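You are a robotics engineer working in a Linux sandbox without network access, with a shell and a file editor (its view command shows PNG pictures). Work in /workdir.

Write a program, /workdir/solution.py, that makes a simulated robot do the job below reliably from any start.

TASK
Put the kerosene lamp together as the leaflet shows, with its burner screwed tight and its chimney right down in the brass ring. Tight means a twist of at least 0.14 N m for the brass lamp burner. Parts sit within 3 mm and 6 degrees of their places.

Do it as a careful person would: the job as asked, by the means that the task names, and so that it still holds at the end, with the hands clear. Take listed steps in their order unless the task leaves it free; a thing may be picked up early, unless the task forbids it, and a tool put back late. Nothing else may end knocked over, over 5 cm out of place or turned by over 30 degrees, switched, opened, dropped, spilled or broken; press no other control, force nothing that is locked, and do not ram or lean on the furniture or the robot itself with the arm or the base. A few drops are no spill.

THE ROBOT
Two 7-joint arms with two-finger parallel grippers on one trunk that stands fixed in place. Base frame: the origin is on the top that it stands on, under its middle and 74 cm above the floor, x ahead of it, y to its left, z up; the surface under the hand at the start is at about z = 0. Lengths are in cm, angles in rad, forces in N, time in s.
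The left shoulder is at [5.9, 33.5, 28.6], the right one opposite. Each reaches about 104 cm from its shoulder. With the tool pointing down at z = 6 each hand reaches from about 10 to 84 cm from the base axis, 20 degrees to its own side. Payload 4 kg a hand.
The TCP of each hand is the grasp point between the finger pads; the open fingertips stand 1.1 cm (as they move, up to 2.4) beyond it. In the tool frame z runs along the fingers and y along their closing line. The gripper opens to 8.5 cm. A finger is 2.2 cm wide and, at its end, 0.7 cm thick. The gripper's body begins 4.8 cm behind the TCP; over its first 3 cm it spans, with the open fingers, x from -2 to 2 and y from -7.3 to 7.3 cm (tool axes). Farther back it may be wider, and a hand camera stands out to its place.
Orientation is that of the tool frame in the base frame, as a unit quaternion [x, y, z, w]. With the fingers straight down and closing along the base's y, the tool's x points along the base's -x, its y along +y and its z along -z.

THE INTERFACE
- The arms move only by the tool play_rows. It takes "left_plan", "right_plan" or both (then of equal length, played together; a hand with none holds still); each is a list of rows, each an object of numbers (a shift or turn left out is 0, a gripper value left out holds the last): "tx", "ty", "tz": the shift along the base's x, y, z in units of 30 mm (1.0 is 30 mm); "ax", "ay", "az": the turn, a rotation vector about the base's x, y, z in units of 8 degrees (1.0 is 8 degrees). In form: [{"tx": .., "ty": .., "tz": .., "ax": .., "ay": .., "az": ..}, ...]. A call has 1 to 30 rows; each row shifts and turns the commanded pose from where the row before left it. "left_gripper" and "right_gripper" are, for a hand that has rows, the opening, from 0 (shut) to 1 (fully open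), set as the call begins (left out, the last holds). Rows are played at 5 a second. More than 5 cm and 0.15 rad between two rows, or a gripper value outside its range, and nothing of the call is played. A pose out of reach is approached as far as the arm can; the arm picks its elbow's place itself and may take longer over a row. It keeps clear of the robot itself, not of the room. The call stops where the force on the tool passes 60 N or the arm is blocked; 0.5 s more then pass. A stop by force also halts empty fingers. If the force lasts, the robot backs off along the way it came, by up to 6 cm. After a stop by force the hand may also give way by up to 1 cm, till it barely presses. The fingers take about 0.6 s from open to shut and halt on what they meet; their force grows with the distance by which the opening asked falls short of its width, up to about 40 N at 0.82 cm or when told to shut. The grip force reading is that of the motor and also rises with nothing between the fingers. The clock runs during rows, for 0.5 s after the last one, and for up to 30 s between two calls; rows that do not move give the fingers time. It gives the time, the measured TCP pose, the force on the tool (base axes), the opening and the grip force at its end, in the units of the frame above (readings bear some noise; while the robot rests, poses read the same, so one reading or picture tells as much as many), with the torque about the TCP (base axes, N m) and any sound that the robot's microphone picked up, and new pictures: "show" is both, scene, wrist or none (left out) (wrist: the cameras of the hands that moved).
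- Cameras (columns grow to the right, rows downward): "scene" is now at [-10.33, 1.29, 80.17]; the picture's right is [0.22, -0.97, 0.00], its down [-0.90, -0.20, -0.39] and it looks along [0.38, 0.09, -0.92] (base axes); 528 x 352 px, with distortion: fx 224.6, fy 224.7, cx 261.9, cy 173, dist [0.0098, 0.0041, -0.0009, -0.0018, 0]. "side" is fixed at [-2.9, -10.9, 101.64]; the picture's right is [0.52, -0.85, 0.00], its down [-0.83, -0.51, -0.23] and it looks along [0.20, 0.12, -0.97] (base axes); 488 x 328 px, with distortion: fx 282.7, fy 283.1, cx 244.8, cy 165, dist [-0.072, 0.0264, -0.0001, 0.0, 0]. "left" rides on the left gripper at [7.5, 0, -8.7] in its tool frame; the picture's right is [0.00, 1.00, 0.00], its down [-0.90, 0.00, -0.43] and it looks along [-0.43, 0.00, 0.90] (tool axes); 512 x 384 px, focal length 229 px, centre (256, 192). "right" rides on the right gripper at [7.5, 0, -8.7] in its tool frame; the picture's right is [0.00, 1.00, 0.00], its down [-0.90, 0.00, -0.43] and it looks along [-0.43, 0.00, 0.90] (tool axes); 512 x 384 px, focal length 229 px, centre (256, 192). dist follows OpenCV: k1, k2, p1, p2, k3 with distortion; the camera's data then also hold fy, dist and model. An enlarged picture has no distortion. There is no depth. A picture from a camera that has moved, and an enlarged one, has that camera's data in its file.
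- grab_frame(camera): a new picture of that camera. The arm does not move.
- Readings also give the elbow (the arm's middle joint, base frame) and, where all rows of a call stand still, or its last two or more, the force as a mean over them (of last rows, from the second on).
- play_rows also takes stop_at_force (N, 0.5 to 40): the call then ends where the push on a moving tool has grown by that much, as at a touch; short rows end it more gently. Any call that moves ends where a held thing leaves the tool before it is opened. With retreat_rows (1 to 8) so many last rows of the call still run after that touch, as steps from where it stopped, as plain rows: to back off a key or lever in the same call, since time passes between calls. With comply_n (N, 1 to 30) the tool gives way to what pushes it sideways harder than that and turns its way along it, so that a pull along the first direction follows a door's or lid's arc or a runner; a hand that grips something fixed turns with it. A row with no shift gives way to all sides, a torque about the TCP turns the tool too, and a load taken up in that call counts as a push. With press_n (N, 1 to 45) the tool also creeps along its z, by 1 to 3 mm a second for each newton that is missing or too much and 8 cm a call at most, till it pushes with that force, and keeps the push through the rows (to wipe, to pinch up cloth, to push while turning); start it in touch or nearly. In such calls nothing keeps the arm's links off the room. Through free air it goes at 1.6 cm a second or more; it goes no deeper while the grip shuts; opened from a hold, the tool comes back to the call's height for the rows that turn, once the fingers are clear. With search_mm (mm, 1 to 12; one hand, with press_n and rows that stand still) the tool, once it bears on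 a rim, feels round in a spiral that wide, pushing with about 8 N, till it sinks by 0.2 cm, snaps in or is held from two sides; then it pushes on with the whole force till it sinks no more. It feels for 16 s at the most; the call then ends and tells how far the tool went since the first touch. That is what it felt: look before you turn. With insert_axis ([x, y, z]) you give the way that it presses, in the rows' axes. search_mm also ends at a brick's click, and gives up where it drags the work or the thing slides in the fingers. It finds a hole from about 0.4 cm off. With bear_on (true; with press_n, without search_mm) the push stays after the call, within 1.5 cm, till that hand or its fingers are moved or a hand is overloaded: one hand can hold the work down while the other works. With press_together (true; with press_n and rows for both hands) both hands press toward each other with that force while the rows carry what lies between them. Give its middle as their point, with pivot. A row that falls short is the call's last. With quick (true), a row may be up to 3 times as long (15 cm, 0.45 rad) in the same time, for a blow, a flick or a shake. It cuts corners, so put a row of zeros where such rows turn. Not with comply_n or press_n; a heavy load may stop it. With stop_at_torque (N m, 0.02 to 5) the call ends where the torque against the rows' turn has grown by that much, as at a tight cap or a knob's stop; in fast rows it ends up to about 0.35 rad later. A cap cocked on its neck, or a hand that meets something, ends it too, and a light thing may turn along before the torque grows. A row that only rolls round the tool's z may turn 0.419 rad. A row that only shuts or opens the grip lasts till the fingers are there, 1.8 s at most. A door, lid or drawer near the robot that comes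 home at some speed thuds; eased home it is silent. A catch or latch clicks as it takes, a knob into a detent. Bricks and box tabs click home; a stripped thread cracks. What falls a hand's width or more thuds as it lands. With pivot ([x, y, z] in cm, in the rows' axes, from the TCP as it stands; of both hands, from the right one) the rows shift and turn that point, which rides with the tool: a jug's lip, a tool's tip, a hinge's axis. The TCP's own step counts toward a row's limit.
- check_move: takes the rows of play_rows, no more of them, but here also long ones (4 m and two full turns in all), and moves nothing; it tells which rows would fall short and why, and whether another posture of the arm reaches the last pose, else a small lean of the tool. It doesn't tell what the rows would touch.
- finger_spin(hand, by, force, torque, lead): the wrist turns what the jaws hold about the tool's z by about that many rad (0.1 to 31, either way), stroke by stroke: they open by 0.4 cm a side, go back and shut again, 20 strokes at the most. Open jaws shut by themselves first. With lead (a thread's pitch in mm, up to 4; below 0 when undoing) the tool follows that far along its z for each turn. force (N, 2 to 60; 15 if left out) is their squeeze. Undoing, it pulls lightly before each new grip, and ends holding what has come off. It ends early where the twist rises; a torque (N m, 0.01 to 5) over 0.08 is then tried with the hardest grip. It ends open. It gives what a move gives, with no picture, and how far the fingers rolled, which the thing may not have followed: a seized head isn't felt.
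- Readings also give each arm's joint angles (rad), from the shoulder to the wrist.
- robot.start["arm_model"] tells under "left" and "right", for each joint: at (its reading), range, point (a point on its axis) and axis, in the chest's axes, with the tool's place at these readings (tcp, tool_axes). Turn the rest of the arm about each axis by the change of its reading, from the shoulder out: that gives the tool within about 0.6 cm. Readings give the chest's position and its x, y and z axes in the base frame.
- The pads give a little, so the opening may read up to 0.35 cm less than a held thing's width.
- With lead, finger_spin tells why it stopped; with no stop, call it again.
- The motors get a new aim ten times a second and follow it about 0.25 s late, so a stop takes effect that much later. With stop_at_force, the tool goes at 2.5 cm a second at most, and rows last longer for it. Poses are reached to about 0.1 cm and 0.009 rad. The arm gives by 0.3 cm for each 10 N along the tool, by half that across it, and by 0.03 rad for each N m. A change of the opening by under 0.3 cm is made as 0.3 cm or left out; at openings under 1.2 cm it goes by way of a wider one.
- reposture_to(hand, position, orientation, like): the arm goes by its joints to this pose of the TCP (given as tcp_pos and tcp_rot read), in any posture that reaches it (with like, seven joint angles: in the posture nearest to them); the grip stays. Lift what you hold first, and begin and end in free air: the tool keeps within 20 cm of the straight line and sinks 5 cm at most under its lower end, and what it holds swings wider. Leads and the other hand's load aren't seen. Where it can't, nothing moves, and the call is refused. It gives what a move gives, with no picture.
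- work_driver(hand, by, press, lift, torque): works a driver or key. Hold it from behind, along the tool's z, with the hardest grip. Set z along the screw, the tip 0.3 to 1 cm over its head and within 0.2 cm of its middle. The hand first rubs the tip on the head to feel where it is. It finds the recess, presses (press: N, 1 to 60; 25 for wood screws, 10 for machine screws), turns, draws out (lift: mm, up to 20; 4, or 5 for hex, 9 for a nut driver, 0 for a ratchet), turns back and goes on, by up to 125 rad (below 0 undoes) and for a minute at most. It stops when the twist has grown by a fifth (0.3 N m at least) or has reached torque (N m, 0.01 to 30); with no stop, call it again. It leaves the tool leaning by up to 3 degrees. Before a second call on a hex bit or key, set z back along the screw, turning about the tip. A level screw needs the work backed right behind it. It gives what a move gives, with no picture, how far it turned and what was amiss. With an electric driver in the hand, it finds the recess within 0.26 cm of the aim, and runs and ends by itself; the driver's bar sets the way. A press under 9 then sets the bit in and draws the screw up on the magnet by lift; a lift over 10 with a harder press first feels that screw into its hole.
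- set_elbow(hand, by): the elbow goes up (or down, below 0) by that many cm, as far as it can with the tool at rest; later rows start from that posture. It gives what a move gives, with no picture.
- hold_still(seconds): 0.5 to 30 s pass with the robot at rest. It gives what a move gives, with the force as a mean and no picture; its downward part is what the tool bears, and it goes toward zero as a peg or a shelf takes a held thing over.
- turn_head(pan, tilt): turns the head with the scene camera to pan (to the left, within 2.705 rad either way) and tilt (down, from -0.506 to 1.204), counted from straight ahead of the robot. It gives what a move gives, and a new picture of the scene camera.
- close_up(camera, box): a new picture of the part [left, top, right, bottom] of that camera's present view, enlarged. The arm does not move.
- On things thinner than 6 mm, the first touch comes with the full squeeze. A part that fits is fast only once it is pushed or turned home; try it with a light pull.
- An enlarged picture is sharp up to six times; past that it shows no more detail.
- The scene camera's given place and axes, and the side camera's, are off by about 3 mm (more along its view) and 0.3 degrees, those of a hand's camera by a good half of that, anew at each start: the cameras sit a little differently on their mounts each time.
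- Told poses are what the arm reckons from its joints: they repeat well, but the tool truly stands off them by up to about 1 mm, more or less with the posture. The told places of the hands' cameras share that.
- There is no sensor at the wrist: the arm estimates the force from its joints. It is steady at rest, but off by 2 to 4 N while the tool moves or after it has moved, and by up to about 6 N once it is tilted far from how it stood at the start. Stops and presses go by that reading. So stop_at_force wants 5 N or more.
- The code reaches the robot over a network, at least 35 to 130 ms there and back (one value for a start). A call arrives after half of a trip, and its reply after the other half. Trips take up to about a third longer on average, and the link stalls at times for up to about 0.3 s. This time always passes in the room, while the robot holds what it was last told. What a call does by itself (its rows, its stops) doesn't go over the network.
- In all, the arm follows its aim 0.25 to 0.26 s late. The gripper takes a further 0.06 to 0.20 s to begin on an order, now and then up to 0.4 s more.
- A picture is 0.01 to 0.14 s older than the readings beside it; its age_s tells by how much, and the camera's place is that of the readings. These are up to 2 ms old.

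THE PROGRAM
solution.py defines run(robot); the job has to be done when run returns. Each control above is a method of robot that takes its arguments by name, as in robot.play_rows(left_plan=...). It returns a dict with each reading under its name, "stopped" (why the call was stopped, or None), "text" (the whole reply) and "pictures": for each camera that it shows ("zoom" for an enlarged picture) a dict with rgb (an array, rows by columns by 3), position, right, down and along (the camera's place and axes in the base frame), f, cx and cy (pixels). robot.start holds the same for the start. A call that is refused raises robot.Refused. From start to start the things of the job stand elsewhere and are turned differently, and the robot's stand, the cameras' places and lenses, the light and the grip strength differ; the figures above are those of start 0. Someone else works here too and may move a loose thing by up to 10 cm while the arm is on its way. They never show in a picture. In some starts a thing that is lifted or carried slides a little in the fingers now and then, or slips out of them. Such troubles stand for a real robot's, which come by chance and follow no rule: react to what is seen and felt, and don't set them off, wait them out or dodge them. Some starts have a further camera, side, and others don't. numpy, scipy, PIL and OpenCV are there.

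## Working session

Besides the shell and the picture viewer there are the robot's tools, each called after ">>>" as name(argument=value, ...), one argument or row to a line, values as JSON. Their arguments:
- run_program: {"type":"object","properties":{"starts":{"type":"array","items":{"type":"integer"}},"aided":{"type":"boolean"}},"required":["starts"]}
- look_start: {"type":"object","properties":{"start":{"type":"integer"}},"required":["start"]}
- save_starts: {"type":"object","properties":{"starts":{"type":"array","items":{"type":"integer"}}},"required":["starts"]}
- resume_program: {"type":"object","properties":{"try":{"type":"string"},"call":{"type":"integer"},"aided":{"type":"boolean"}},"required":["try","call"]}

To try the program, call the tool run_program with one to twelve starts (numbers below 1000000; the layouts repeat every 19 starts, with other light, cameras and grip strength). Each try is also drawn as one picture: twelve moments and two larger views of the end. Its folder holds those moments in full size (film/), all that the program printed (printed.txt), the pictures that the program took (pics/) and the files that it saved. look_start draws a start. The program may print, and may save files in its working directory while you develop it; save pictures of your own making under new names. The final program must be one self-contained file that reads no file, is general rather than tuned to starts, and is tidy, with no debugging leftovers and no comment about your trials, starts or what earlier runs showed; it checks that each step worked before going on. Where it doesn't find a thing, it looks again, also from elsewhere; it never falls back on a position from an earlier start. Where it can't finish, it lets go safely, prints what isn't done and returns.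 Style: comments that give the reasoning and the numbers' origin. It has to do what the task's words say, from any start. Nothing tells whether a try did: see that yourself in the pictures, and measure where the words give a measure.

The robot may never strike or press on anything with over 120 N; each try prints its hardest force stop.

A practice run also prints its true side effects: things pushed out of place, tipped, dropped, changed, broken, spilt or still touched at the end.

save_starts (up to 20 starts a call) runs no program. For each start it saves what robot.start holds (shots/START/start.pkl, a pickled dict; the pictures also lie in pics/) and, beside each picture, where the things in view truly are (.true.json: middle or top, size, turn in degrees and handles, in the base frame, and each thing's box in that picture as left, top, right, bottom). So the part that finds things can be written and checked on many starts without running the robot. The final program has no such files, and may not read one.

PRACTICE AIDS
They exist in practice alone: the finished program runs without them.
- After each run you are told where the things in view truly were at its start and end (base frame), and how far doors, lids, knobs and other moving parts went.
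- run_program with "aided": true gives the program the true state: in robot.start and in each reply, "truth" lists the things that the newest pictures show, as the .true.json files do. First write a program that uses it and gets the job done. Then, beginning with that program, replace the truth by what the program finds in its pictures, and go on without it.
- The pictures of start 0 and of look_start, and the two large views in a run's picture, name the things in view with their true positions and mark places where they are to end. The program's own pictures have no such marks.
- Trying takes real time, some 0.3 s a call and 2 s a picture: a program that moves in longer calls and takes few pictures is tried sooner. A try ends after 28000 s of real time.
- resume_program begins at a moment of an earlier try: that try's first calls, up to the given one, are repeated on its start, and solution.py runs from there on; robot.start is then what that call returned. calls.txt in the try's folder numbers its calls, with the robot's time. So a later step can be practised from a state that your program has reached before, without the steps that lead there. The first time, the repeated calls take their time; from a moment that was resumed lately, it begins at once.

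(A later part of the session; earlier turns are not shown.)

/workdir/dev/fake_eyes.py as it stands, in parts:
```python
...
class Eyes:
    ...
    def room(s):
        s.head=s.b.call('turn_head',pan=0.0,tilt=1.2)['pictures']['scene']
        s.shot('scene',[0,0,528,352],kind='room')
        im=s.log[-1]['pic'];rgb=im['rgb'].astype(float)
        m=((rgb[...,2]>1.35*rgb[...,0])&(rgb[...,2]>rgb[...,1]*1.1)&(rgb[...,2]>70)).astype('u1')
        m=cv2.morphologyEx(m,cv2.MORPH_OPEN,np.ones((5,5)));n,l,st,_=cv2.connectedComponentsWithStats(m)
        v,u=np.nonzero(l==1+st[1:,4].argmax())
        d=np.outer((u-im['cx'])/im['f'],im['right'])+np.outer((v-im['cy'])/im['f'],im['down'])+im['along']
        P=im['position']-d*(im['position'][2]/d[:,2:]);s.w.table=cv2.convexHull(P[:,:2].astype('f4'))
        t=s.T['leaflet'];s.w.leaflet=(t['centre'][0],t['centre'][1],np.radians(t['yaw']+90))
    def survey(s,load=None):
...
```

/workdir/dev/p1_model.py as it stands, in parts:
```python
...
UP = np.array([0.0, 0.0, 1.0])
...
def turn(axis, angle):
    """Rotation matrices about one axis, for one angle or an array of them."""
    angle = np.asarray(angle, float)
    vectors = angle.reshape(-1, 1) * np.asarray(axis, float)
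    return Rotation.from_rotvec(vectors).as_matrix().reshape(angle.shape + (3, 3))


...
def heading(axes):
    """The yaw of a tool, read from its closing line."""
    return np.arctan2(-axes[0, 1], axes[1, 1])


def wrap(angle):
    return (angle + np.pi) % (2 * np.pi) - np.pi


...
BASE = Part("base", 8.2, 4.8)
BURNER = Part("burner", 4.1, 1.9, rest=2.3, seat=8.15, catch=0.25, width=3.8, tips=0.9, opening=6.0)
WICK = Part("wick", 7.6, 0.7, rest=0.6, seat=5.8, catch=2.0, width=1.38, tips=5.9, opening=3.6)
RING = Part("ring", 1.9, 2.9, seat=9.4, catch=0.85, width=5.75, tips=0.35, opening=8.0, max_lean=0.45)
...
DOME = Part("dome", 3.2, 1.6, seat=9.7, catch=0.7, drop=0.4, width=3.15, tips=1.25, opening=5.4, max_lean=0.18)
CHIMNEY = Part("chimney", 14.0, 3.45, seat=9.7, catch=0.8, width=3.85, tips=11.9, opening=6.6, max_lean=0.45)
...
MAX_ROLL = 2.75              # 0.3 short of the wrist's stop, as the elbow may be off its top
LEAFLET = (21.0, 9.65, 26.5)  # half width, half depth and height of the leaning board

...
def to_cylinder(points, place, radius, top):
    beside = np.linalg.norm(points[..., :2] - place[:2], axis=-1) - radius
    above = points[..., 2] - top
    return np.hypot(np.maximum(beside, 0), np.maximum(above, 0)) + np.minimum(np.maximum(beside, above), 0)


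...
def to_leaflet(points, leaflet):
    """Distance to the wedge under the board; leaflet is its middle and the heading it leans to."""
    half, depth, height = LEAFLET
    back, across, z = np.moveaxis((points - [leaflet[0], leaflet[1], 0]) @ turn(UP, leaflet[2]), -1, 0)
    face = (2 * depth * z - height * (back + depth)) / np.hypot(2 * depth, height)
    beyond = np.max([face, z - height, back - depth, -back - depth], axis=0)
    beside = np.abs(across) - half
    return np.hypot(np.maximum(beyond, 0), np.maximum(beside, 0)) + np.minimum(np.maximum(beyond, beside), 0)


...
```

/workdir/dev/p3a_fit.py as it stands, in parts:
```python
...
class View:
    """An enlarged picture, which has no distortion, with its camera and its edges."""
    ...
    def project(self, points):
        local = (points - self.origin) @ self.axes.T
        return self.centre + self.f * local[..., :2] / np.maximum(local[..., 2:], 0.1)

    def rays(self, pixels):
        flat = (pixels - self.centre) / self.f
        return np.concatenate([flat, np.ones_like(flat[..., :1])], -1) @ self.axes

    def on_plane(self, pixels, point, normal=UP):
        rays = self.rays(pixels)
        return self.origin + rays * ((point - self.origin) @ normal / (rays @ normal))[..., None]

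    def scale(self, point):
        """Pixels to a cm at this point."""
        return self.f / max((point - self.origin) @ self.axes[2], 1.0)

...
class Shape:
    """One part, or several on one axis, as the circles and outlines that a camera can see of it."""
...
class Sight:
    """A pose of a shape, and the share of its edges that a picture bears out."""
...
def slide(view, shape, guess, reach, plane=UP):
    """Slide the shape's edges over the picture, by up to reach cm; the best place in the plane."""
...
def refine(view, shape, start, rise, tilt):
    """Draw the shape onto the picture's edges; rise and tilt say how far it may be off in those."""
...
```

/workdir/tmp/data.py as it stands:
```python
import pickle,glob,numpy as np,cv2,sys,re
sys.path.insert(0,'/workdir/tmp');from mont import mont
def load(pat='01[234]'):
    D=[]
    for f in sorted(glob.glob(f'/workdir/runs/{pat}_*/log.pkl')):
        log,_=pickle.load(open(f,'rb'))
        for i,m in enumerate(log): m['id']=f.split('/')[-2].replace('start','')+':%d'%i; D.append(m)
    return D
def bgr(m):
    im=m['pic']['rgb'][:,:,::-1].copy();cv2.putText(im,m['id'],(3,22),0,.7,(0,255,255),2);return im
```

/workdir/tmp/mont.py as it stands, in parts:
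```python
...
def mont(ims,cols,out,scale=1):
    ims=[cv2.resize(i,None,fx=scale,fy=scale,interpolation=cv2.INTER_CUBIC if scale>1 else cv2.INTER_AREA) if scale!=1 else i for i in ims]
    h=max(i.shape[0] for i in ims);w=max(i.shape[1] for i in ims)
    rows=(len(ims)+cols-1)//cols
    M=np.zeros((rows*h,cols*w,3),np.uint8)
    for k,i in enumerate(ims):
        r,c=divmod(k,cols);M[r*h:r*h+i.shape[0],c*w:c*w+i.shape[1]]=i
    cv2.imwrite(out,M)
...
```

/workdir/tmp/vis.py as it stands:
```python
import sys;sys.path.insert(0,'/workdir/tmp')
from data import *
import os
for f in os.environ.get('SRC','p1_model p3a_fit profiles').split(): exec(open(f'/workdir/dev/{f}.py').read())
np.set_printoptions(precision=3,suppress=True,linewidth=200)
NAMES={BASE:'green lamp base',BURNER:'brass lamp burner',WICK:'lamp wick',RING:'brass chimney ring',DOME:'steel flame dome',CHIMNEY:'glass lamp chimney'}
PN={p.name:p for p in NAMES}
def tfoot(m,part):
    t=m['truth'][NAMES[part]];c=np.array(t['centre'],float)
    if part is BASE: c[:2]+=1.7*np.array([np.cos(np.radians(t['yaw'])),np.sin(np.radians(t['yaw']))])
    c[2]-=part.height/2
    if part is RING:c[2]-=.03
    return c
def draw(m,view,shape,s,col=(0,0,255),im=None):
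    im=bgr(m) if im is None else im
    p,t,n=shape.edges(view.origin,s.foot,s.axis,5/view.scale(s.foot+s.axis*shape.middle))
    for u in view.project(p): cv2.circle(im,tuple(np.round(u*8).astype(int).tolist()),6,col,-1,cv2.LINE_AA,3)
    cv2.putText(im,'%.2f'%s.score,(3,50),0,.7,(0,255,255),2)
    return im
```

View /workdir/tmp/a.png

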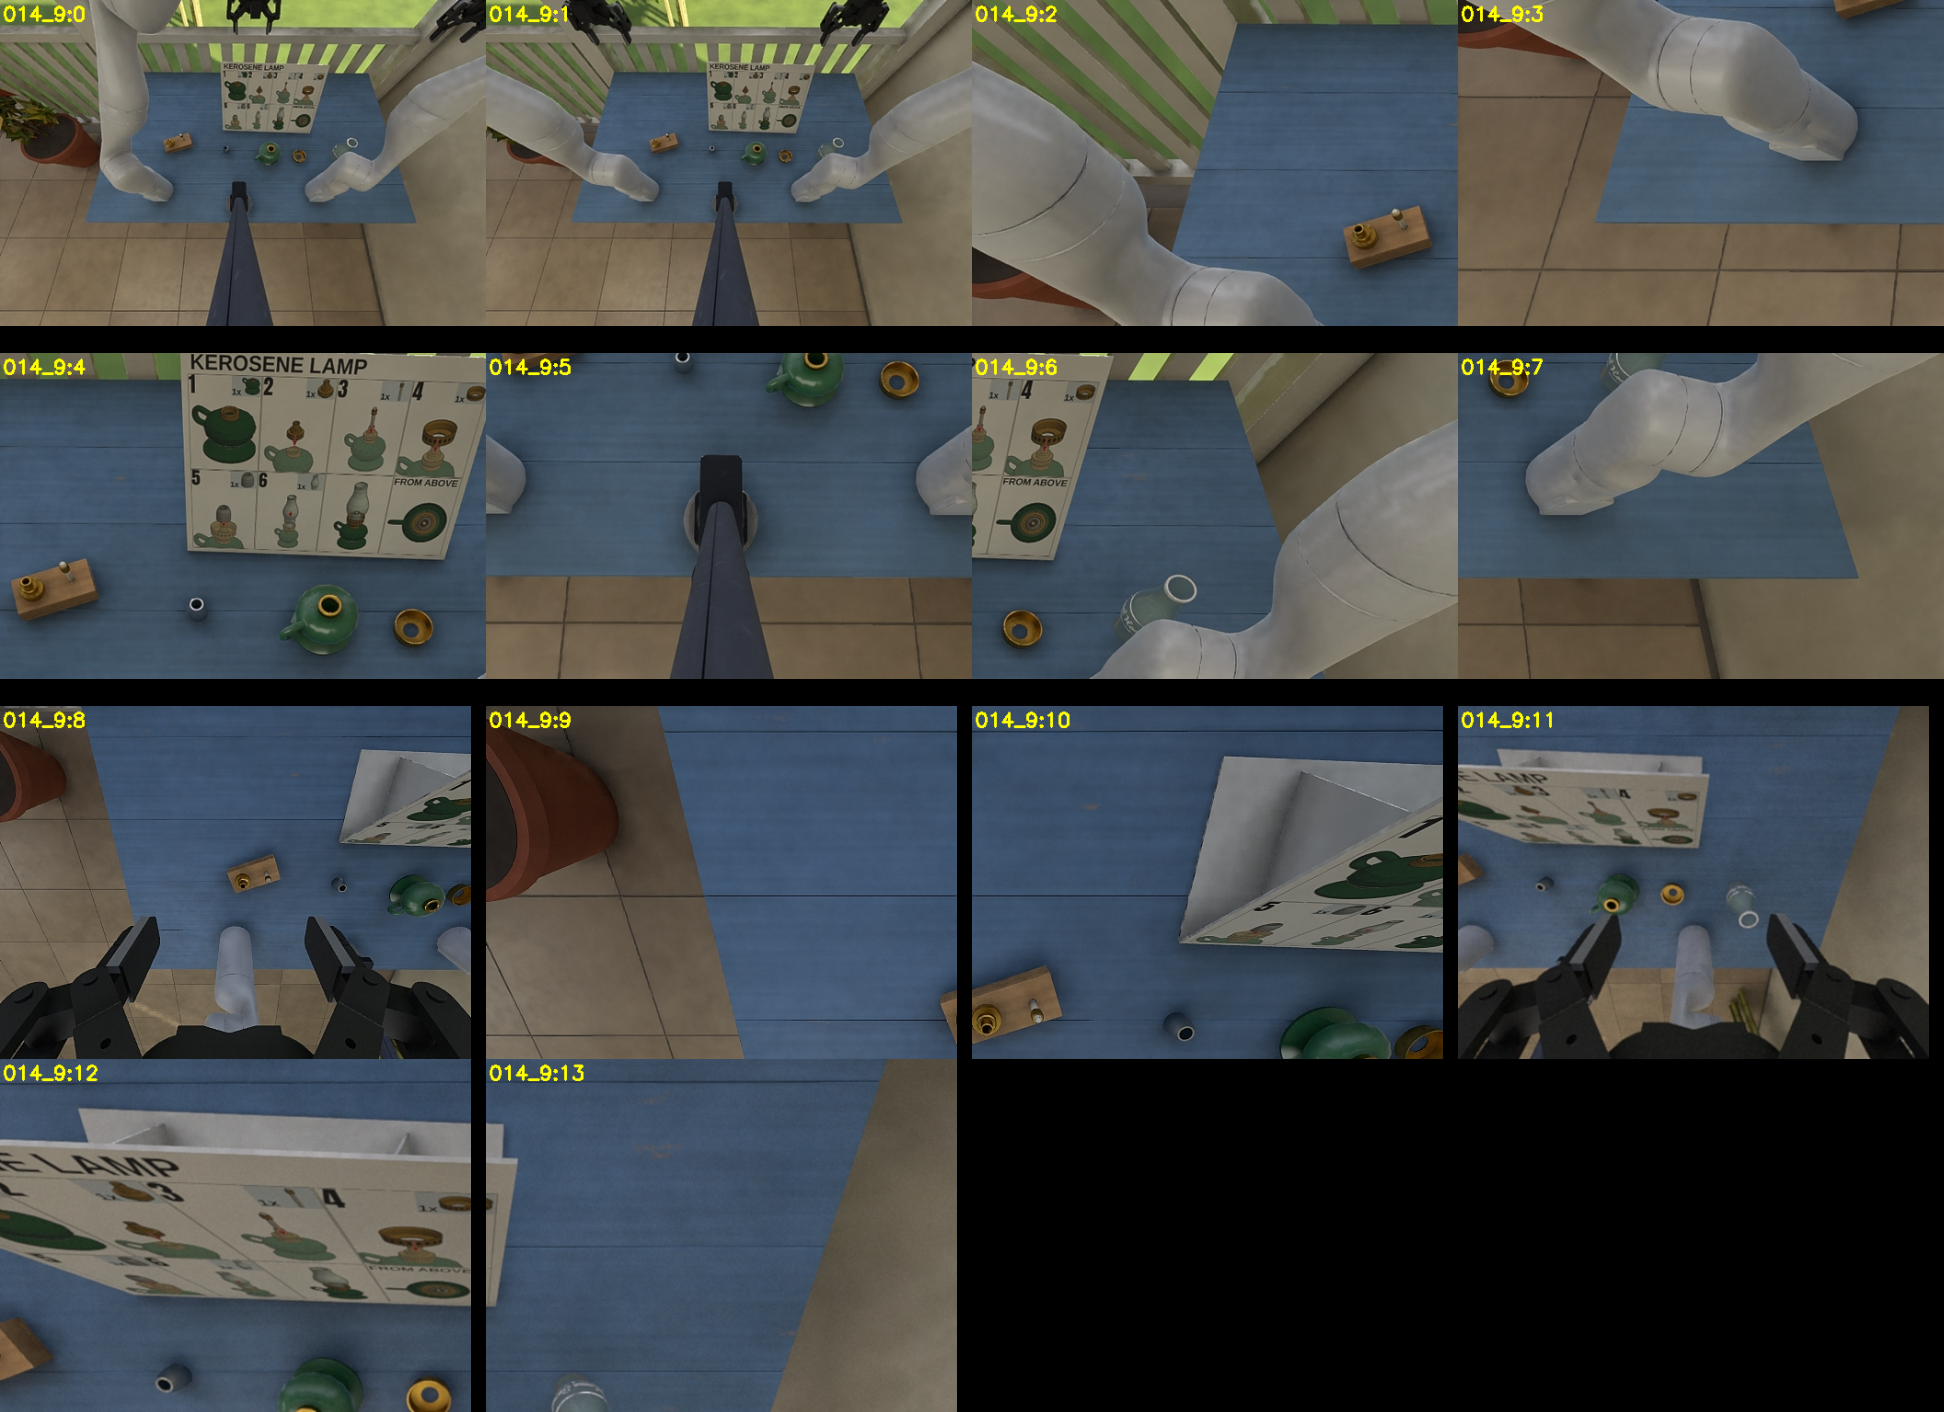

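View /workdir/tmp/b.png

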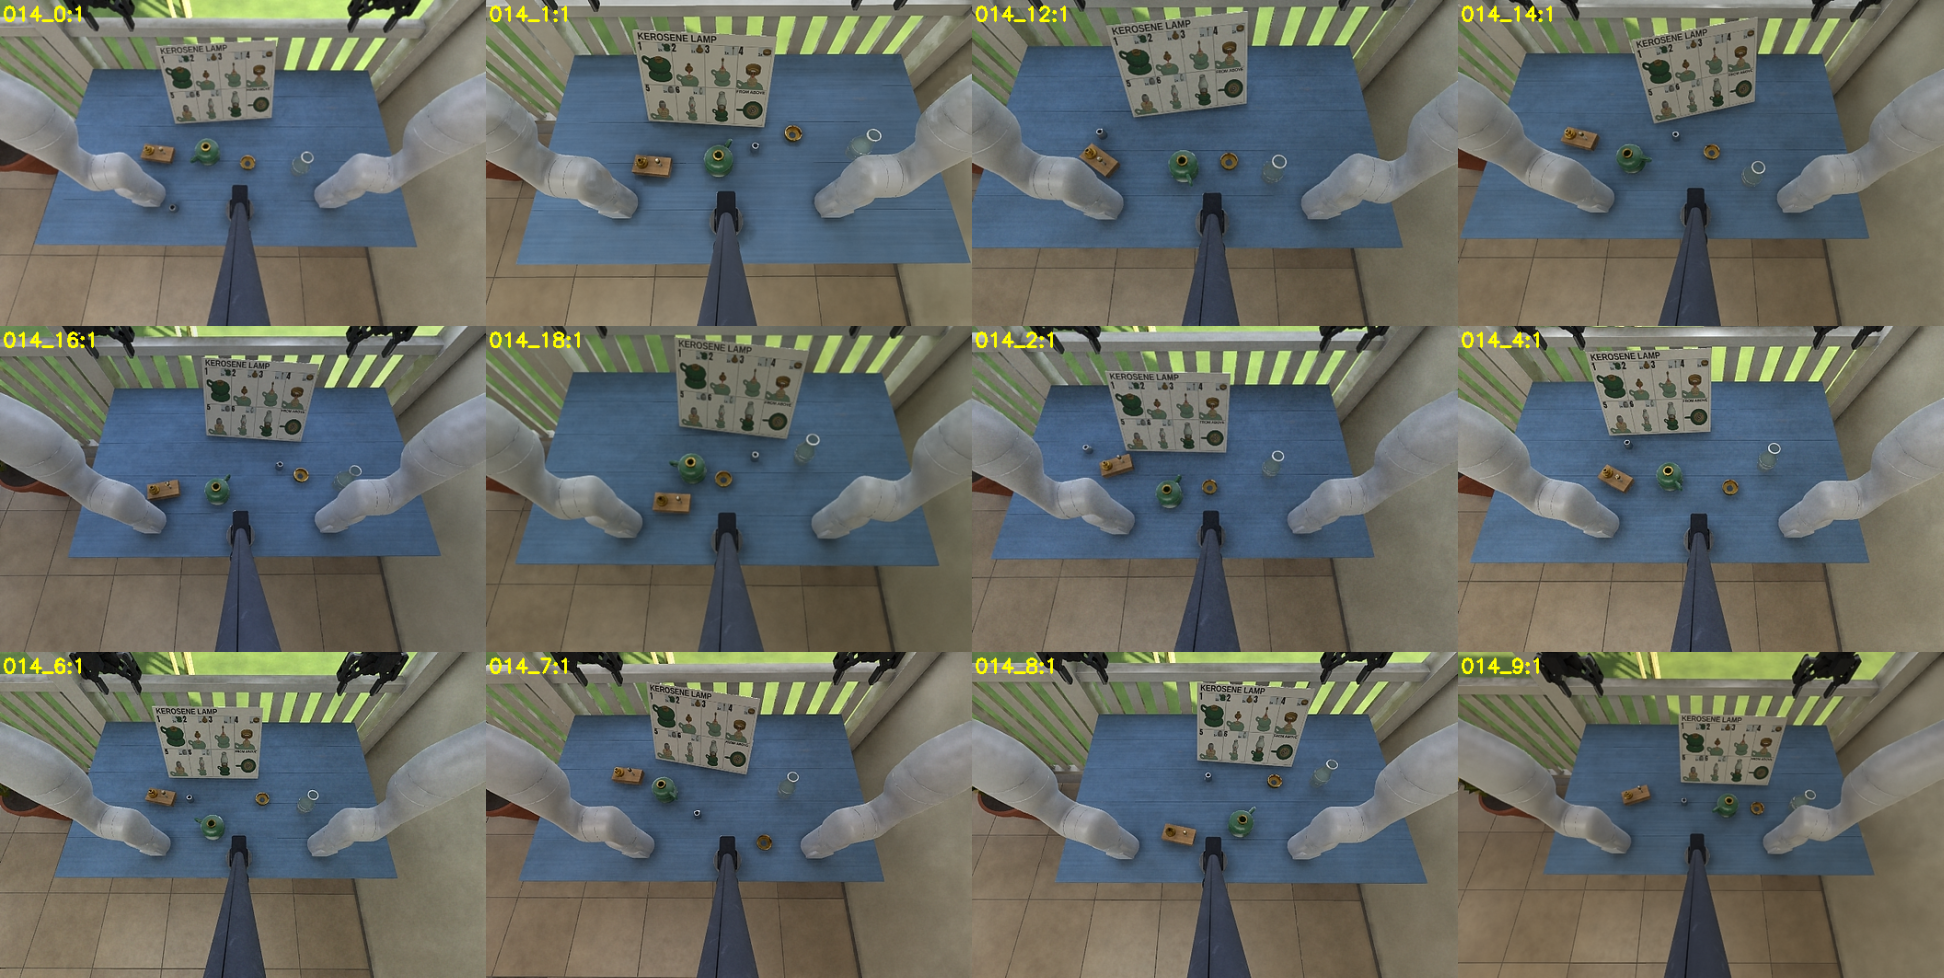

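```bash
cd /workdir; cat > dev/p3b_search.py <<'E'


def search(view, shape, poses, allowed):
    """Likely places of a shape anywhere in a picture, best first; poses are (axis, foot height)."""
    found = []
    # The shape looks much the same over 8 degrees of view, so slide it within cells of that size.
    cell = 0.14 * view.f
    columns, rows = (np.linspace(0, n, 2 * int(n / cell + 1) + 1)[1::2] for n in view.size)
    for axis, height in poses:
        middle = UP * height + axis * shape.middle
        for pixel in ((u, v) for u in columns for v in rows):
            place = view.on_plane(np.array(pixel), middle)
            reach = 0.55 * cell / view.scale(place)
            if view.rays(np.array(pixel))[2] < -0.3 and allowed(place) > -1.5 * reach:
                found.append(slide(view, shape, Sight(place - axis * shape.middle, axis), reach))
    found = [sight for sight in found if allowed(sight.foot + sight.axis * shape.middle) > 0]
    return sorted(found, key=lambda sight: -sight.score)


def table_mask(view):
    """The pixels that have the hue of the table, as it is right in front of the robot."""
    hue = np.log(cv2.GaussianBlur(view.rgb, (0, 0), 0.8) + 8)
    hue -= hue.mean(2, keepdims=True)
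    u, v = view.project(np.mgrid[10:34:2, -24:25:2, 0:1].reshape(3, -1).T).astype(int).T
    table = np.median(hue[v, u], axis=0)
    return np.linalg.norm(hue - table, axis=2) < 0.4 * np.linalg.norm(table)


def table_outline(view):
    mask = cv2.morphologyEx(table_mask(view).astype(np.uint8), cv2.MORPH_OPEN, np.ones((5, 5)))
    _, labels, stats, _ = cv2.connectedComponentsWithStats(mask)
    areas = stats[1:, cv2.CC_STAT_AREA]
    # The arms may cut the table into several patches.
    pixels = np.argwhere(np.isin(labels, 1 + np.nonzero(areas > 0.03 * areas.max())[0]))[:, ::-1]
    return cv2.convexHull(view.on_plane(pixels, np.zeros(3))[:, :2].astype(np.float32))


def leaflet_pose(view):
    """The pose whose lower edge and sides have table just outside and none just inside, and its score."""
    half, depth, height = LEAFLET
    mask = cv2.GaussianBlur(table_mask(view).astype(np.float32), (0, 0), 1.0)

    def border(inset):
        across = np.r_[np.linspace(-19, 19, 16), [inset - half] * 6, [half - inset] * 6]
        share = np.r_[[inset / 30] * 16, np.tile(np.linspace(0.06, 0.42, 6), 2)]
        return np.c_[depth * (2 * share - 1), across, height * share]

    def score(poses, inset):
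        points = np.r_[border(-inset), border(inset)] @ np.swapaxes(turn(UP, poses[:, 2]), 1, 2)
        u, v = np.moveaxis(view.project(points + poses[:, None] * [1, 1, 0]), -1, 0)
        outside, inside = np.split(ndimage.map_coordinates(mask, [v, u], order=1), 2, axis=1)
        return (outside * (1 - inside)).mean(1)

    poses = np.mgrid[20:85:2.0, -60:61:2.0, -1.4:1.41:0.1].reshape(3, -1).T
    best = poses[score(poses, 2.0).argmax()]
    poses = best + np.mgrid[-3:3.1:0.4, -3:3.1:0.4, -0.14:0.15:0.02].reshape(3, -1).T
    scores = score(poses, 0.7)
    return poses[scores.argmax()], scores.max()
E
cat > tmp/t_room.py <<'E'
import os;os.environ['SRC']='p1_model p3a_fit p3b_search profiles'
from vis import *
import time
D=load()
ims=[]
for m in D:
    if m['cam']=='scene' and m['kind'] in('room','wide') and int(m['id'].split(':')[1])<2:
        v=View(m['pic']);t0=time.time();T=table_outline(v);L,s=leaflet_pose(v);t=m['truth']['leaflet']
        e=L-[t['centre'][0],t['centre'][1],wrap(np.radians(t['yaw']+90))]
        print(m['id'],e,'%.2f'%s,np.array(cv2.minAreaRect(T)[1]),'%.1f'%(time.time()-t0))
        im=bgr(m);im[table_mask(v)]//=2
        cv2.polylines(im,[v.project(np.c_[T[:,0],0*T[:,0,0]]).astype(np.int32)],True,(0,255,0))
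        h,d,z=LEAFLET;q=np.array([[-d,-h,0],[-d,h,0],[d,h,z],[d,-h,z]])@turn(UP,wrap(np.radians(t['yaw']+90))).T+[*t['centre'][:2],0]
        cv2.polylines(im,[v.project(q).round().astype(np.int32)],True,(0,0,255));ims.append(im)
mont(ims[:16],4,'a.png',.92)
E
cd tmp; python t_room.py
```

```text
012_13:0 [ 0.    -0.3   -0.015] 0.76 [ 78.975 134.441] 0.5
012_13:1 [ 0.    -0.3   -0.015] 0.76 [ 78.955 134.909] 0.3
013_0:0 [ 0.   -0.2   0.01] 0.74 [135.044  78.922] 0.3
013_0:1 [-0.4  -0.2   0.01] 0.75 [135.102  78.779] 0.3
013_10:0 [-0.1   -0.1   -0.015] 0.85 [ 78.997 134.357] 0.3
013_10:1 [-0.1   -0.1   -0.015] 0.85 [ 79.005 134.576] 0.3
013_17:0 [ 1.    -1.    -0.008] 0.64 [ 79.427 137.57 ] 0.3
013_17:1 [ 1.    -1.    -0.008] 0.64 [ 79.349 137.13 ] 0.3
013_3:0 [-0.7   -0.1    0.027] 0.78 [133.045  77.792] 0.3
013_3:1 [-0.7   -0.1    0.027] 0.78 [132.946  77.792] 0.3
014_0:0 [-0.4  -0.2   0.01] 0.74 [135.138  78.922] 0.3
014_0:1 [-0.4  -0.2   0.01] 0.74 [135.043  78.911] 0.3
014_1:0 [-0.8   0.1   0.01] 0.88 [ 78.476 133.97 ] 0.3
014_1:1 [-0.8   0.1   0.01] 0.88 [ 78.475 133.961] 0.3
014_12:0 [-1.1 -0.3  0. ] 0.88 [ 78.803 134.382] 0.3
014_12:1 [-1.1 -0.3  0. ] 0.88 [ 78.803 134.379] 0.3
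014_14:0 [-0.4    0.4   -0.004] 0.83 [ 78.536 134.593] 0.3
014_14:1 [-0.4    0.4   -0.004] 0.83 [ 78.536 134.565] 0.3
014_16:0 [-0.3   -0.3    0.007] 0.84 [134.193  78.767] 0.3
014_16:1 [-0.3   -0.3    0.007] 0.83 [134.457  78.767] 0.3
014_18:0 [ 0.4 -0.4 -0. ] 0.82 [134.694  79.125] 0.3
014_18:1 [ 0.4 -0.4 -0. ] 0.82 [134.795  79.129] 0.3
014_2:0 [0.2   0.6   0.017] 0.78 [ 79.26  134.988] 0.4
014_2:1 [0.2   0.6   0.017] 0.79 [ 78.95  135.059] 0.3
014_4:0 [-0.2   -0.2    0.005] 0.83 [134.309  78.991] 0.3
014_4:1 [-0.2   -0.2    0.025] 0.83 [134.322  78.991] 0.3
014_6:0 [-0.3    0.5    0.017] 0.78 [ 78.847 134.736] 0.3
014_6:1 [-0.3    0.5    0.017] 0.78 [ 78.847 134.732] 0.3
014_7:0 [ 0.    -0.4    0.029] 0.78 [ 78.974 134.371] 0.3
014_7:1 [ 0.    -0.4    0.029] 0.79 [ 78.974 134.325] 0.3
014_8:0 [-0.2   -0.8    0.007] 0.77 [134.677  78.808] 0.3
014_8:1 [-0.2   -0.8    0.007] 0.76 [134.886  78.8  ] 0.3
014_9:0 [-0.3    0.    -0.025] 0.76 [ 78.071 134.001] 0.3
014_9:1 [-0.3    0.    -0.025] 0.75 [ 78.071 134.111] 0.3
```

View /workdir/tmp/a.png

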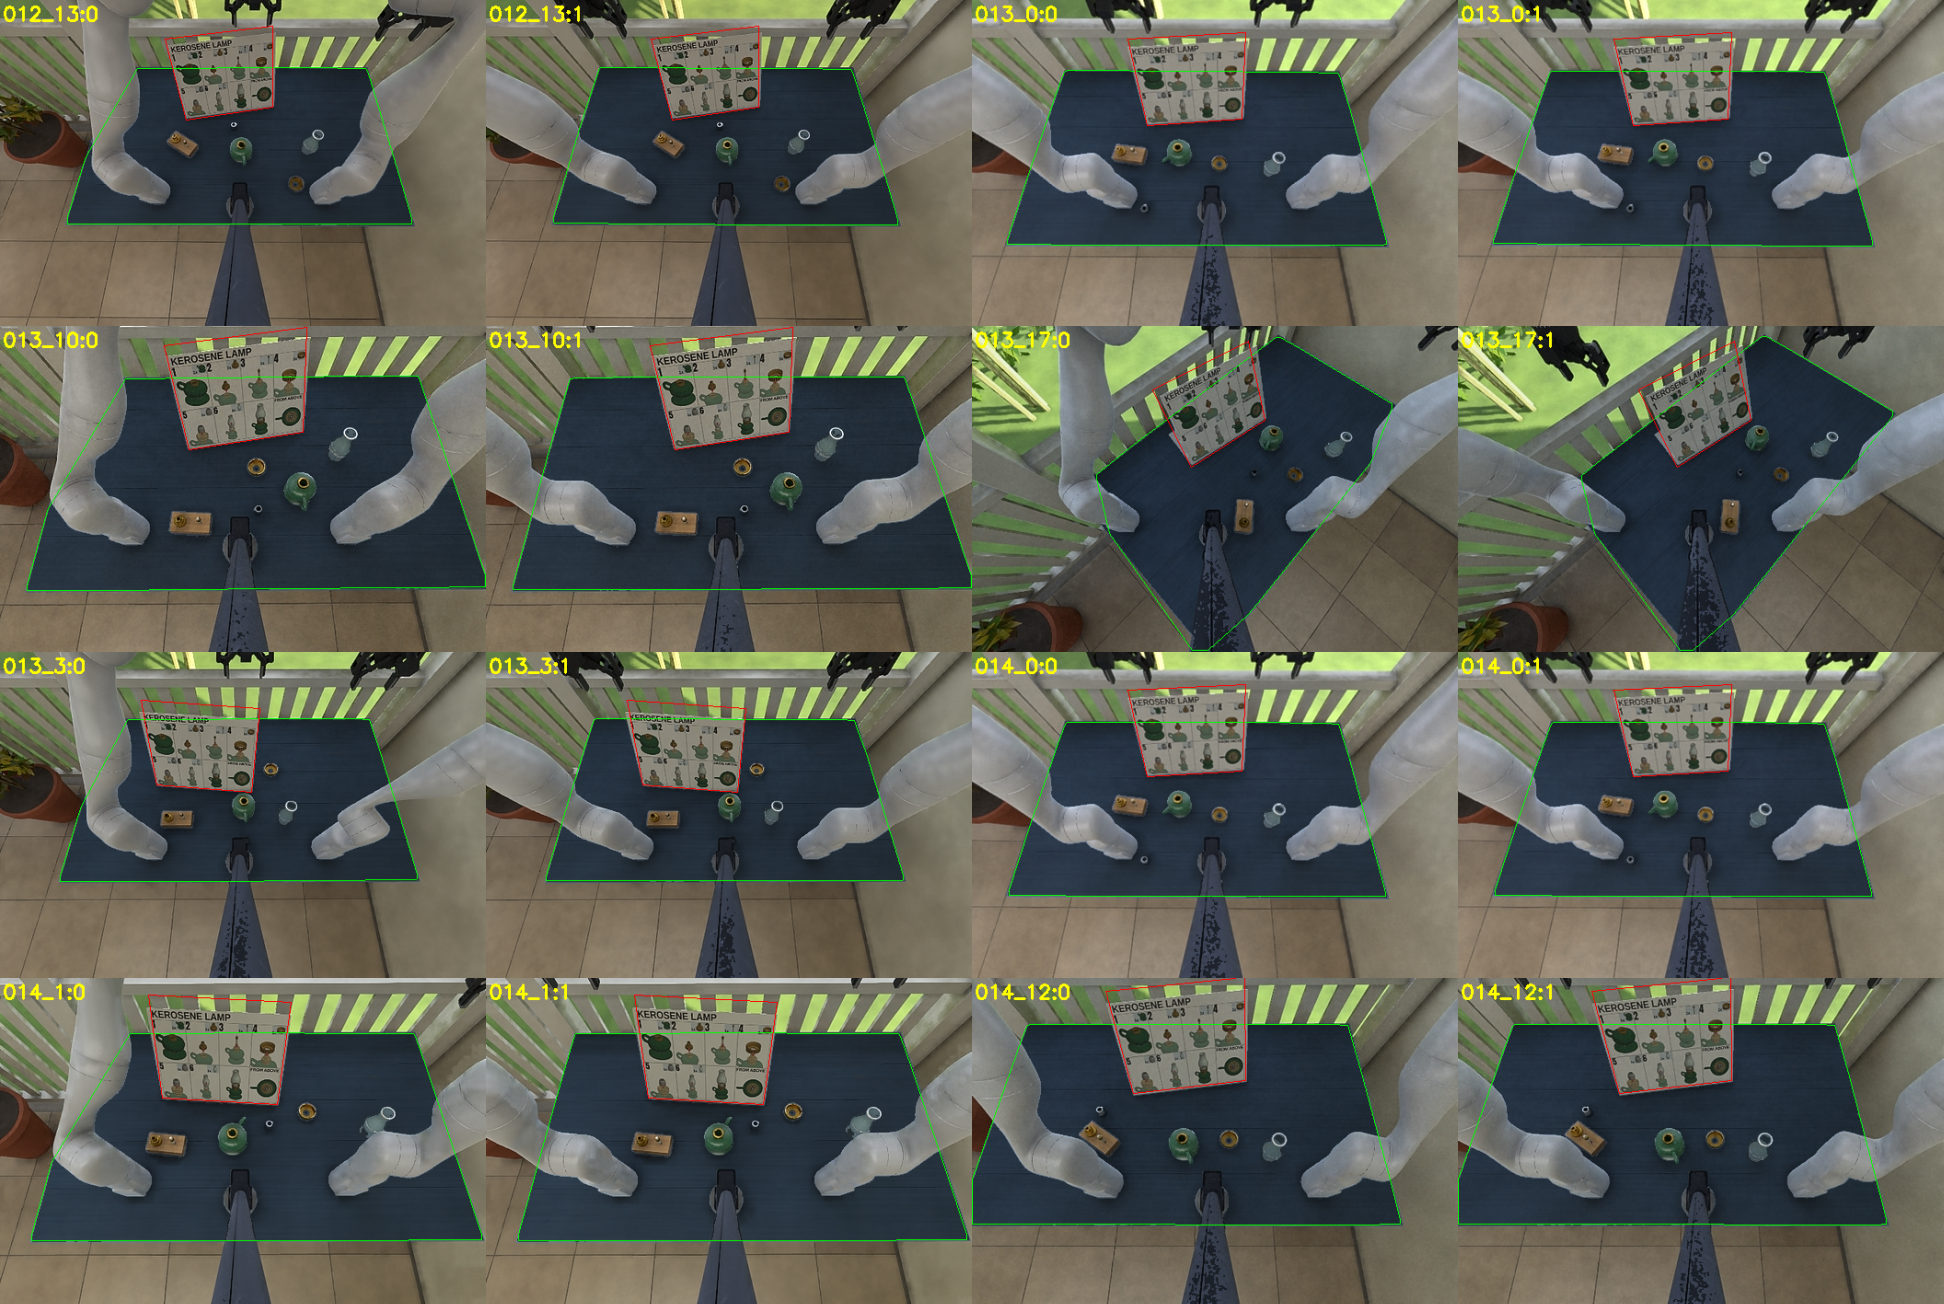

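```bash
cd /workdir; python - <<'E'
s=open('dev/p1_model.py').read()
s=s.replace("""LEAFLET = (21.0, 9.65, 26.5)  # half width, half depth and height of the leaning board""","""LEAFLET = (21.0, 19.3, 26.5)  # half width, depth and height of the board on its stand
LEAFLET_LEAN = np.radians(30)""")
s=s.replace('''leaflet is its middle and the heading it leans to."""''','''leaflet is its lower edge's middle and heading."""''')
s=s.replace("""    face = (2 * depth * z - height * (back + depth)) / np.hypot(2 * depth, height)
    beyond = np.max([face, z - height, back - depth, -back - depth], axis=0)""","""    beyond = np.max([z * np.sin(LEAFLET_LEAN) - back * np.cos(LEAFLET_LEAN), z - height, back - depth, -back], axis=0)""")
open('dev/p1_model.py','w').write(s)
s=open('dev/p3b_search.py').read()
s=s.replace("    half, depth, height = LEAFLET\n    mask","    mask")
s=s.replace("""        across = np.r_[np.linspace(-19, 19, 16), [inset - half] * 6, [half - inset] * 6]
        share = np.r_[[inset / 30] * 16, np.tile(np.linspace(0.06, 0.42, 6), 2)]
        return np.c_[depth * (2 * share - 1), across, height * share]""","""        across = np.r_[np.linspace(-19, 19, 16), np.repeat([-1, 1], 6) * (LEAFLET[0] - inset)]
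        up = np.r_[[inset] * 16, np.tile(np.linspace(2, 13, 6), 2)]
        return np.c_[up * np.sin(LEAFLET_LEAN), across, up * np.cos(LEAFLET_LEAN)]""")
s=s.replace("np.mgrid[20:85:2.0,","np.mgrid[12:76:2.0,")
open('dev/p3b_search.py','w').write(s)
s=open('dev/fake_eyes.py').read()
s=s.replace("s.w.leaflet=(t['centre'][0],t['centre'][1],np.radians(t['yaw']+90))","a=np.radians(t['yaw']+90);s.w.leaflet=(t['centre'][0]-9.65*np.cos(a),t['centre'][1]-9.65*np.sin(a),a)")
open('dev/fake_eyes.py','w').write(s)
E
cat > tmp/t_search.py <<'E'
import os;os.environ['SRC']='p1_model p3a_fit p3b_search profiles'
from vis import *
import time
D=load(sys.argv[1] if len(sys.argv)>1 else '01[234]')
runs={}
for m in D: runs.setdefault(m['id'].split(':')[0],[]).append(m)
SH={p:Shape((p,0)) for p in NAMES}
for r,ms in runs.items():
    v=View(ms[1]['pic']);T=table_outline(v);L,s=leaflet_pose(v)
    t=ms[1]['truth']['leaflet'];a=np.radians(t['yaw']+90)
    line=f"{r:7s} {L-[t['centre'][0]-9.65*np.cos(a),t['centre'][1]-9.65*np.sin(a),wrap(a)]}"
    t0=time.time()
    views=[View(m['pic']) for m in ms[2:8]]
    for p in NAMES:
        res=[]
        for v in views:
            def allowed(q):
                line=q+np.linspace(0,.4,9)[:,None]*(v.origin-q)
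                return min(cv2.pointPolygonTest(T,(float(q[0]),float(q[1])),True),to_leaflet(line,L).min())
            res+=search(v,SH[p],[(UP,p.rest)],allowed)
        f=tfoot(ms[1],p);d=[np.linalg.norm(s.foot-f) for s in res]
        good=max([s.score for s,x in zip(res,d) if x<1.5],default=0);bad=max([s.score for s,x in zip(res,d) if x>2.5],default=0)
        line+=f' {p.name[:4]} {good:.2f}/{bad:.2f}'+('!' if good<bad else ' ')
    print(line,'%.1f'%(time.time()-t0))
E
cd tmp; python t_search.py
```

```text
012_13  [ 0.303 -0.224 -0.015] base 0.83/0.67  burn 0.59/0.61! wick 0.52/0.53! ring 0.91/0.49  dome 0.71/0.60  chim 0.70/0.41  1.2
013_0   [ 0.026 -0.327  0.01 ] base 0.89/0.63  burn 0.55/0.55! wick 0.51/0.53! ring 0.86/0.52  dome 0.55/0.58! chim 0.71/0.42  1.2
013_10  [-0.197 -0.024  0.005] base 0.90/0.55  burn 0.60/0.55  wick 0.55/0.48  ring 0.88/0.46  dome 0.60/0.56  chim 0.65/0.41  1.3
013_17  [ 0.807 -0.528 -0.008] base 0.80/0.58  burn 0.57/0.53  wick 0.57/0.46  ring 0.89/0.47  dome 0.61/0.55  chim 0.66/0.50  1.0
013_3   [-0.687 -0.141  0.007] base 0.87/0.57  burn 0.60/0.58  wick 0.53/0.56! ring 0.87/0.51  dome 0.00/0.60! chim 0.65/0.49  1.3
014_0   [ 0.026 -0.327  0.01 ] base 0.88/0.63  burn 0.53/0.56! wick 0.50/0.52! ring 0.85/0.53  dome 0.55/0.58! chim 0.71/0.42  1.2
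014_1   [-0.774 -0.173  0.01 ] base 0.90/0.60  burn 0.61/0.60  wick 0.58/0.49  ring 0.88/0.47  dome 0.62/0.60  chim 0.64/0.48  1.3
014_12  [-1.144 -0.157  0.   ] base 0.91/0.62  burn 0.61/0.57  wick 0.51/0.44  ring 0.87/0.50  dome 0.69/0.56  chim 0.70/0.40  1.2
014_14  [-0.637  0.735 -0.004] base 0.86/0.59  burn 0.63/0.58  wick 0.48/0.47  ring 0.90/0.49  dome 0.67/0.56  chim 0.72/0.40  1.3
014_16  [-0.287 -0.341  0.007] base 0.85/0.57  burn 0.62/0.57  wick 0.54/0.54! ring 0.88/0.47  dome 0.66/0.59  chim 0.56/0.43  1.2
014_18  [ 0.356 -0.543 -0.   ] base 0.87/0.61  burn 0.58/0.55  wick 0.60/0.44  ring 0.86/0.49  dome 0.65/0.56  chim 0.72/0.42  1.2
014_2   [ 0.249  0.432 -0.003] base 0.83/0.61  burn 0.59/0.57  wick 0.42/0.40  ring 0.87/0.50  dome 0.64/0.57  chim 0.67/0.44  1.2
014_4   [-0.156 -0.663  0.025] base 0.85/0.64  burn 0.59/0.54  wick 0.54/0.48  ring 0.89/0.51  dome 0.68/0.56  chim 0.68/0.42  1.3
014_6   [-0.251 -0.068  0.017] base 0.86/0.58  burn 0.56/0.58! wick 0.48/0.52! ring 0.87/0.48  dome 0.65/0.63  chim 0.65/0.46  1.5
014_7   [-0.161 -0.806  0.009] base 0.87/0.67  burn 0.62/0.54  wick 0.42/0.45! ring 0.89/0.43  dome 0.67/0.55  chim 0.69/0.43  1.2
014_8   [-0.187 -0.841  0.007] base 0.83/0.60  burn 0.56/0.57! wick 0.61/0.43  ring 0.88/0.51  dome 0.71/0.60  chim 0.60/0.43  1.3
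014_9   [-0.256  0.063 -0.005] base 0.86/0.61  burn 0.53/0.58! wick 0.52/0.52! ring 0.90/0.51  dome 0.60/0.60  chim 0.55/0.41  1.4
```

```bash
cd /workdir/tmp; cat > t_search.py <<'E'
import os;os.environ['SRC']='p1_model p3a_fit p3b_search profiles'
from vis import *
import time
D=load(sys.argv[1] if len(sys.argv)>1 else '01[234]')
runs={}
for m in D: runs.setdefault(m['id'].split(':')[0],[]).append(m)
SH={p:Shape((p,0)) for p in NAMES}
ims=[]
for r,ms in runs.items():
    v=View(ms[1]['pic']);T=table_outline(v);L,s=leaflet_pose(v)
    line=f"{r:7s}"
    t0=time.time()
    views=[View(m['pic']) for m in ms[2:8]];known={}
    for p in (BASE,RING,CHIMNEY,BURNER,WICK,DOME):
        res=[]
        for m,v in zip(ms[2:8],views):
            def allowed(q):
                line=q+np.linspace(0,.3,40)[:,None]*(v.origin-q)
                near=[to_cylinder(line,f,k.radius,f[2]+k.height).min() for k,f in known.items() if (k,p)!=(BURNER,WICK)]
                back=q-np.linspace(0,.2,30)[:,None]*(v.origin-q);back=back[back[:,2]>-1]
                near+=[to_cylinder(back,f,k.radius,f[2]+k.height).min() for k,f in known.items()]
                return min(cv2.pointPolygonTest(T,(float(q[0]),float(q[1])),True),to_leaflet(line,L).min(),*near)
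            for s in search(v,SH[p],[(UP,p.rest)],allowed)[:3]:
                s2=refine(v,SH[p],s,.3,.01);res.append((s,s2,m,v))
        f=tfoot(ms[1],p);d=[np.linalg.norm(s[0].foot-f) for s in res]
        for k in (0,1):
            good=max([s[k].score for s,x in zip(res,d) if x<1.5],default=0);bad=max([s[k].score for s,x in zip(res,d) if x>2.5],default=0)
            if p in(BURNER,WICK,DOME) or k:line+=f' {p.name[:4] if not k else ""} {good:.2f}/{bad:.2f}'+('!' if good<bad+.03 else ' ')
        if good<bad+.05:
            s=max([s for s,x in zip(res,d) if x>2.5],key=lambda s:s[1].score);ims.append(draw(s[2],s[3],SH[p],s[1]))
        known[p]=f
    print(line,'%.1f'%(time.time()-t0))
mont(ims[:12],4,'a.png',.92)
E
python t_search.py
```

```text
012_13   0.83/0.45   0.80/0.35   0.66/0.27  burn 0.59/0.38   0.54/0.27  wick 0.52/0.53!  0.50/0.44  dome 0.71/0.38   0.70/0.24  2.0
013_0    0.81/0.47   0.70/0.32   0.65/0.28  burn 0.55/0.53!  0.53/0.37  wick 0.51/0.53!  0.50/0.41  dome 0.55/0.39   0.48/0.22  2.0
013_10   0.79/0.51   0.74/0.33   0.68/0.28  burn 0.60/0.49   0.56/0.38  wick 0.55/0.47   0.56/0.34  dome 0.60/0.38   0.61/0.24  2.1
013_17   0.71/0.41   0.81/0.32   0.60/0.32  burn 0.57/0.45   0.53/0.35  wick 0.57/0.42   0.53/0.38  dome 0.61/0.43   0.56/0.29  1.7
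013_3    0.85/0.48   0.72/0.30   0.69/0.41  burn 0.60/0.37   0.55/0.26  wick 0.53/0.56!  0.54/0.39  dome 0.00/0.37!  0.00/0.27! 1.9
014_0    0.83/0.42   0.69/0.32   0.67/0.30  burn 0.53/0.56!  0.48/0.41  wick 0.50/0.52!  0.47/0.40  dome 0.55/0.41   0.44/0.24  2.0
014_1    0.83/0.48   0.73/0.29   0.63/0.33  burn 0.61/0.46   0.50/0.39  wick 0.58/0.49   0.51/0.41  dome 0.62/0.36   0.60/0.23  2.1
014_12   0.81/0.42   0.73/0.28   0.72/0.26  burn 0.61/0.32   0.55/0.24  wick 0.51/0.44   0.53/0.40  dome 0.69/0.35   0.72/0.25  2.0
014_14   0.79/0.46   0.72/0.29   0.69/0.23  burn 0.63/0.47   0.51/0.41  wick 0.48/0.47!  0.51/0.39  dome 0.67/0.35   0.66/0.27  2.2
014_16   0.80/0.47   0.74/0.29   0.54/0.27  burn 0.62/0.46   0.53/0.32  wick 0.54/0.54!  0.50/0.45  dome 0.66/0.38   0.67/0.24  2.1
014_18   0.80/0.44   0.72/0.29   0.62/0.28  burn 0.58/0.43   0.48/0.32  wick 0.60/0.40   0.47/0.34  dome 0.65/0.41   0.63/0.25  2.1
014_2    0.81/0.44   0.72/0.32   0.66/0.32  burn 0.59/0.39   0.52/0.29  wick 0.42/0.40!  0.43/0.39  dome 0.64/0.36   0.65/0.30  2.1
014_4    0.84/0.48   0.71/0.34   0.64/0.27  burn 0.59/0.42   0.50/0.33  wick 0.54/0.48   0.56/0.38  dome 0.68/0.36   0.72/0.25  2.1
014_6    0.81/0.46   0.75/0.38   0.69/0.33  burn 0.56/0.45   0.53/0.36  wick 0.48/0.52!  0.45/0.45! dome 0.65/0.37   0.74/0.27  2.4
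014_7    0.83/0.53   0.73/0.32   0.65/0.32  burn 0.62/0.49   0.57/0.36  wick 0.42/0.45!  0.45/0.47! dome 0.67/0.36   0.63/0.24  2.0
014_8    0.81/0.44   0.77/0.34   0.61/0.24  burn 0.56/0.42   0.48/0.35  wick 0.61/0.41   0.56/0.32  dome 0.71/0.36   0.67/0.22  1.9
014_9    0.84/0.44   0.77/0.28   0.55/0.27  burn 0.53/0.49   0.47/0.40  wick 0.52/0.52!  0.42/0.41! dome 0.60/0.36   0.53/0.26  2.0
```

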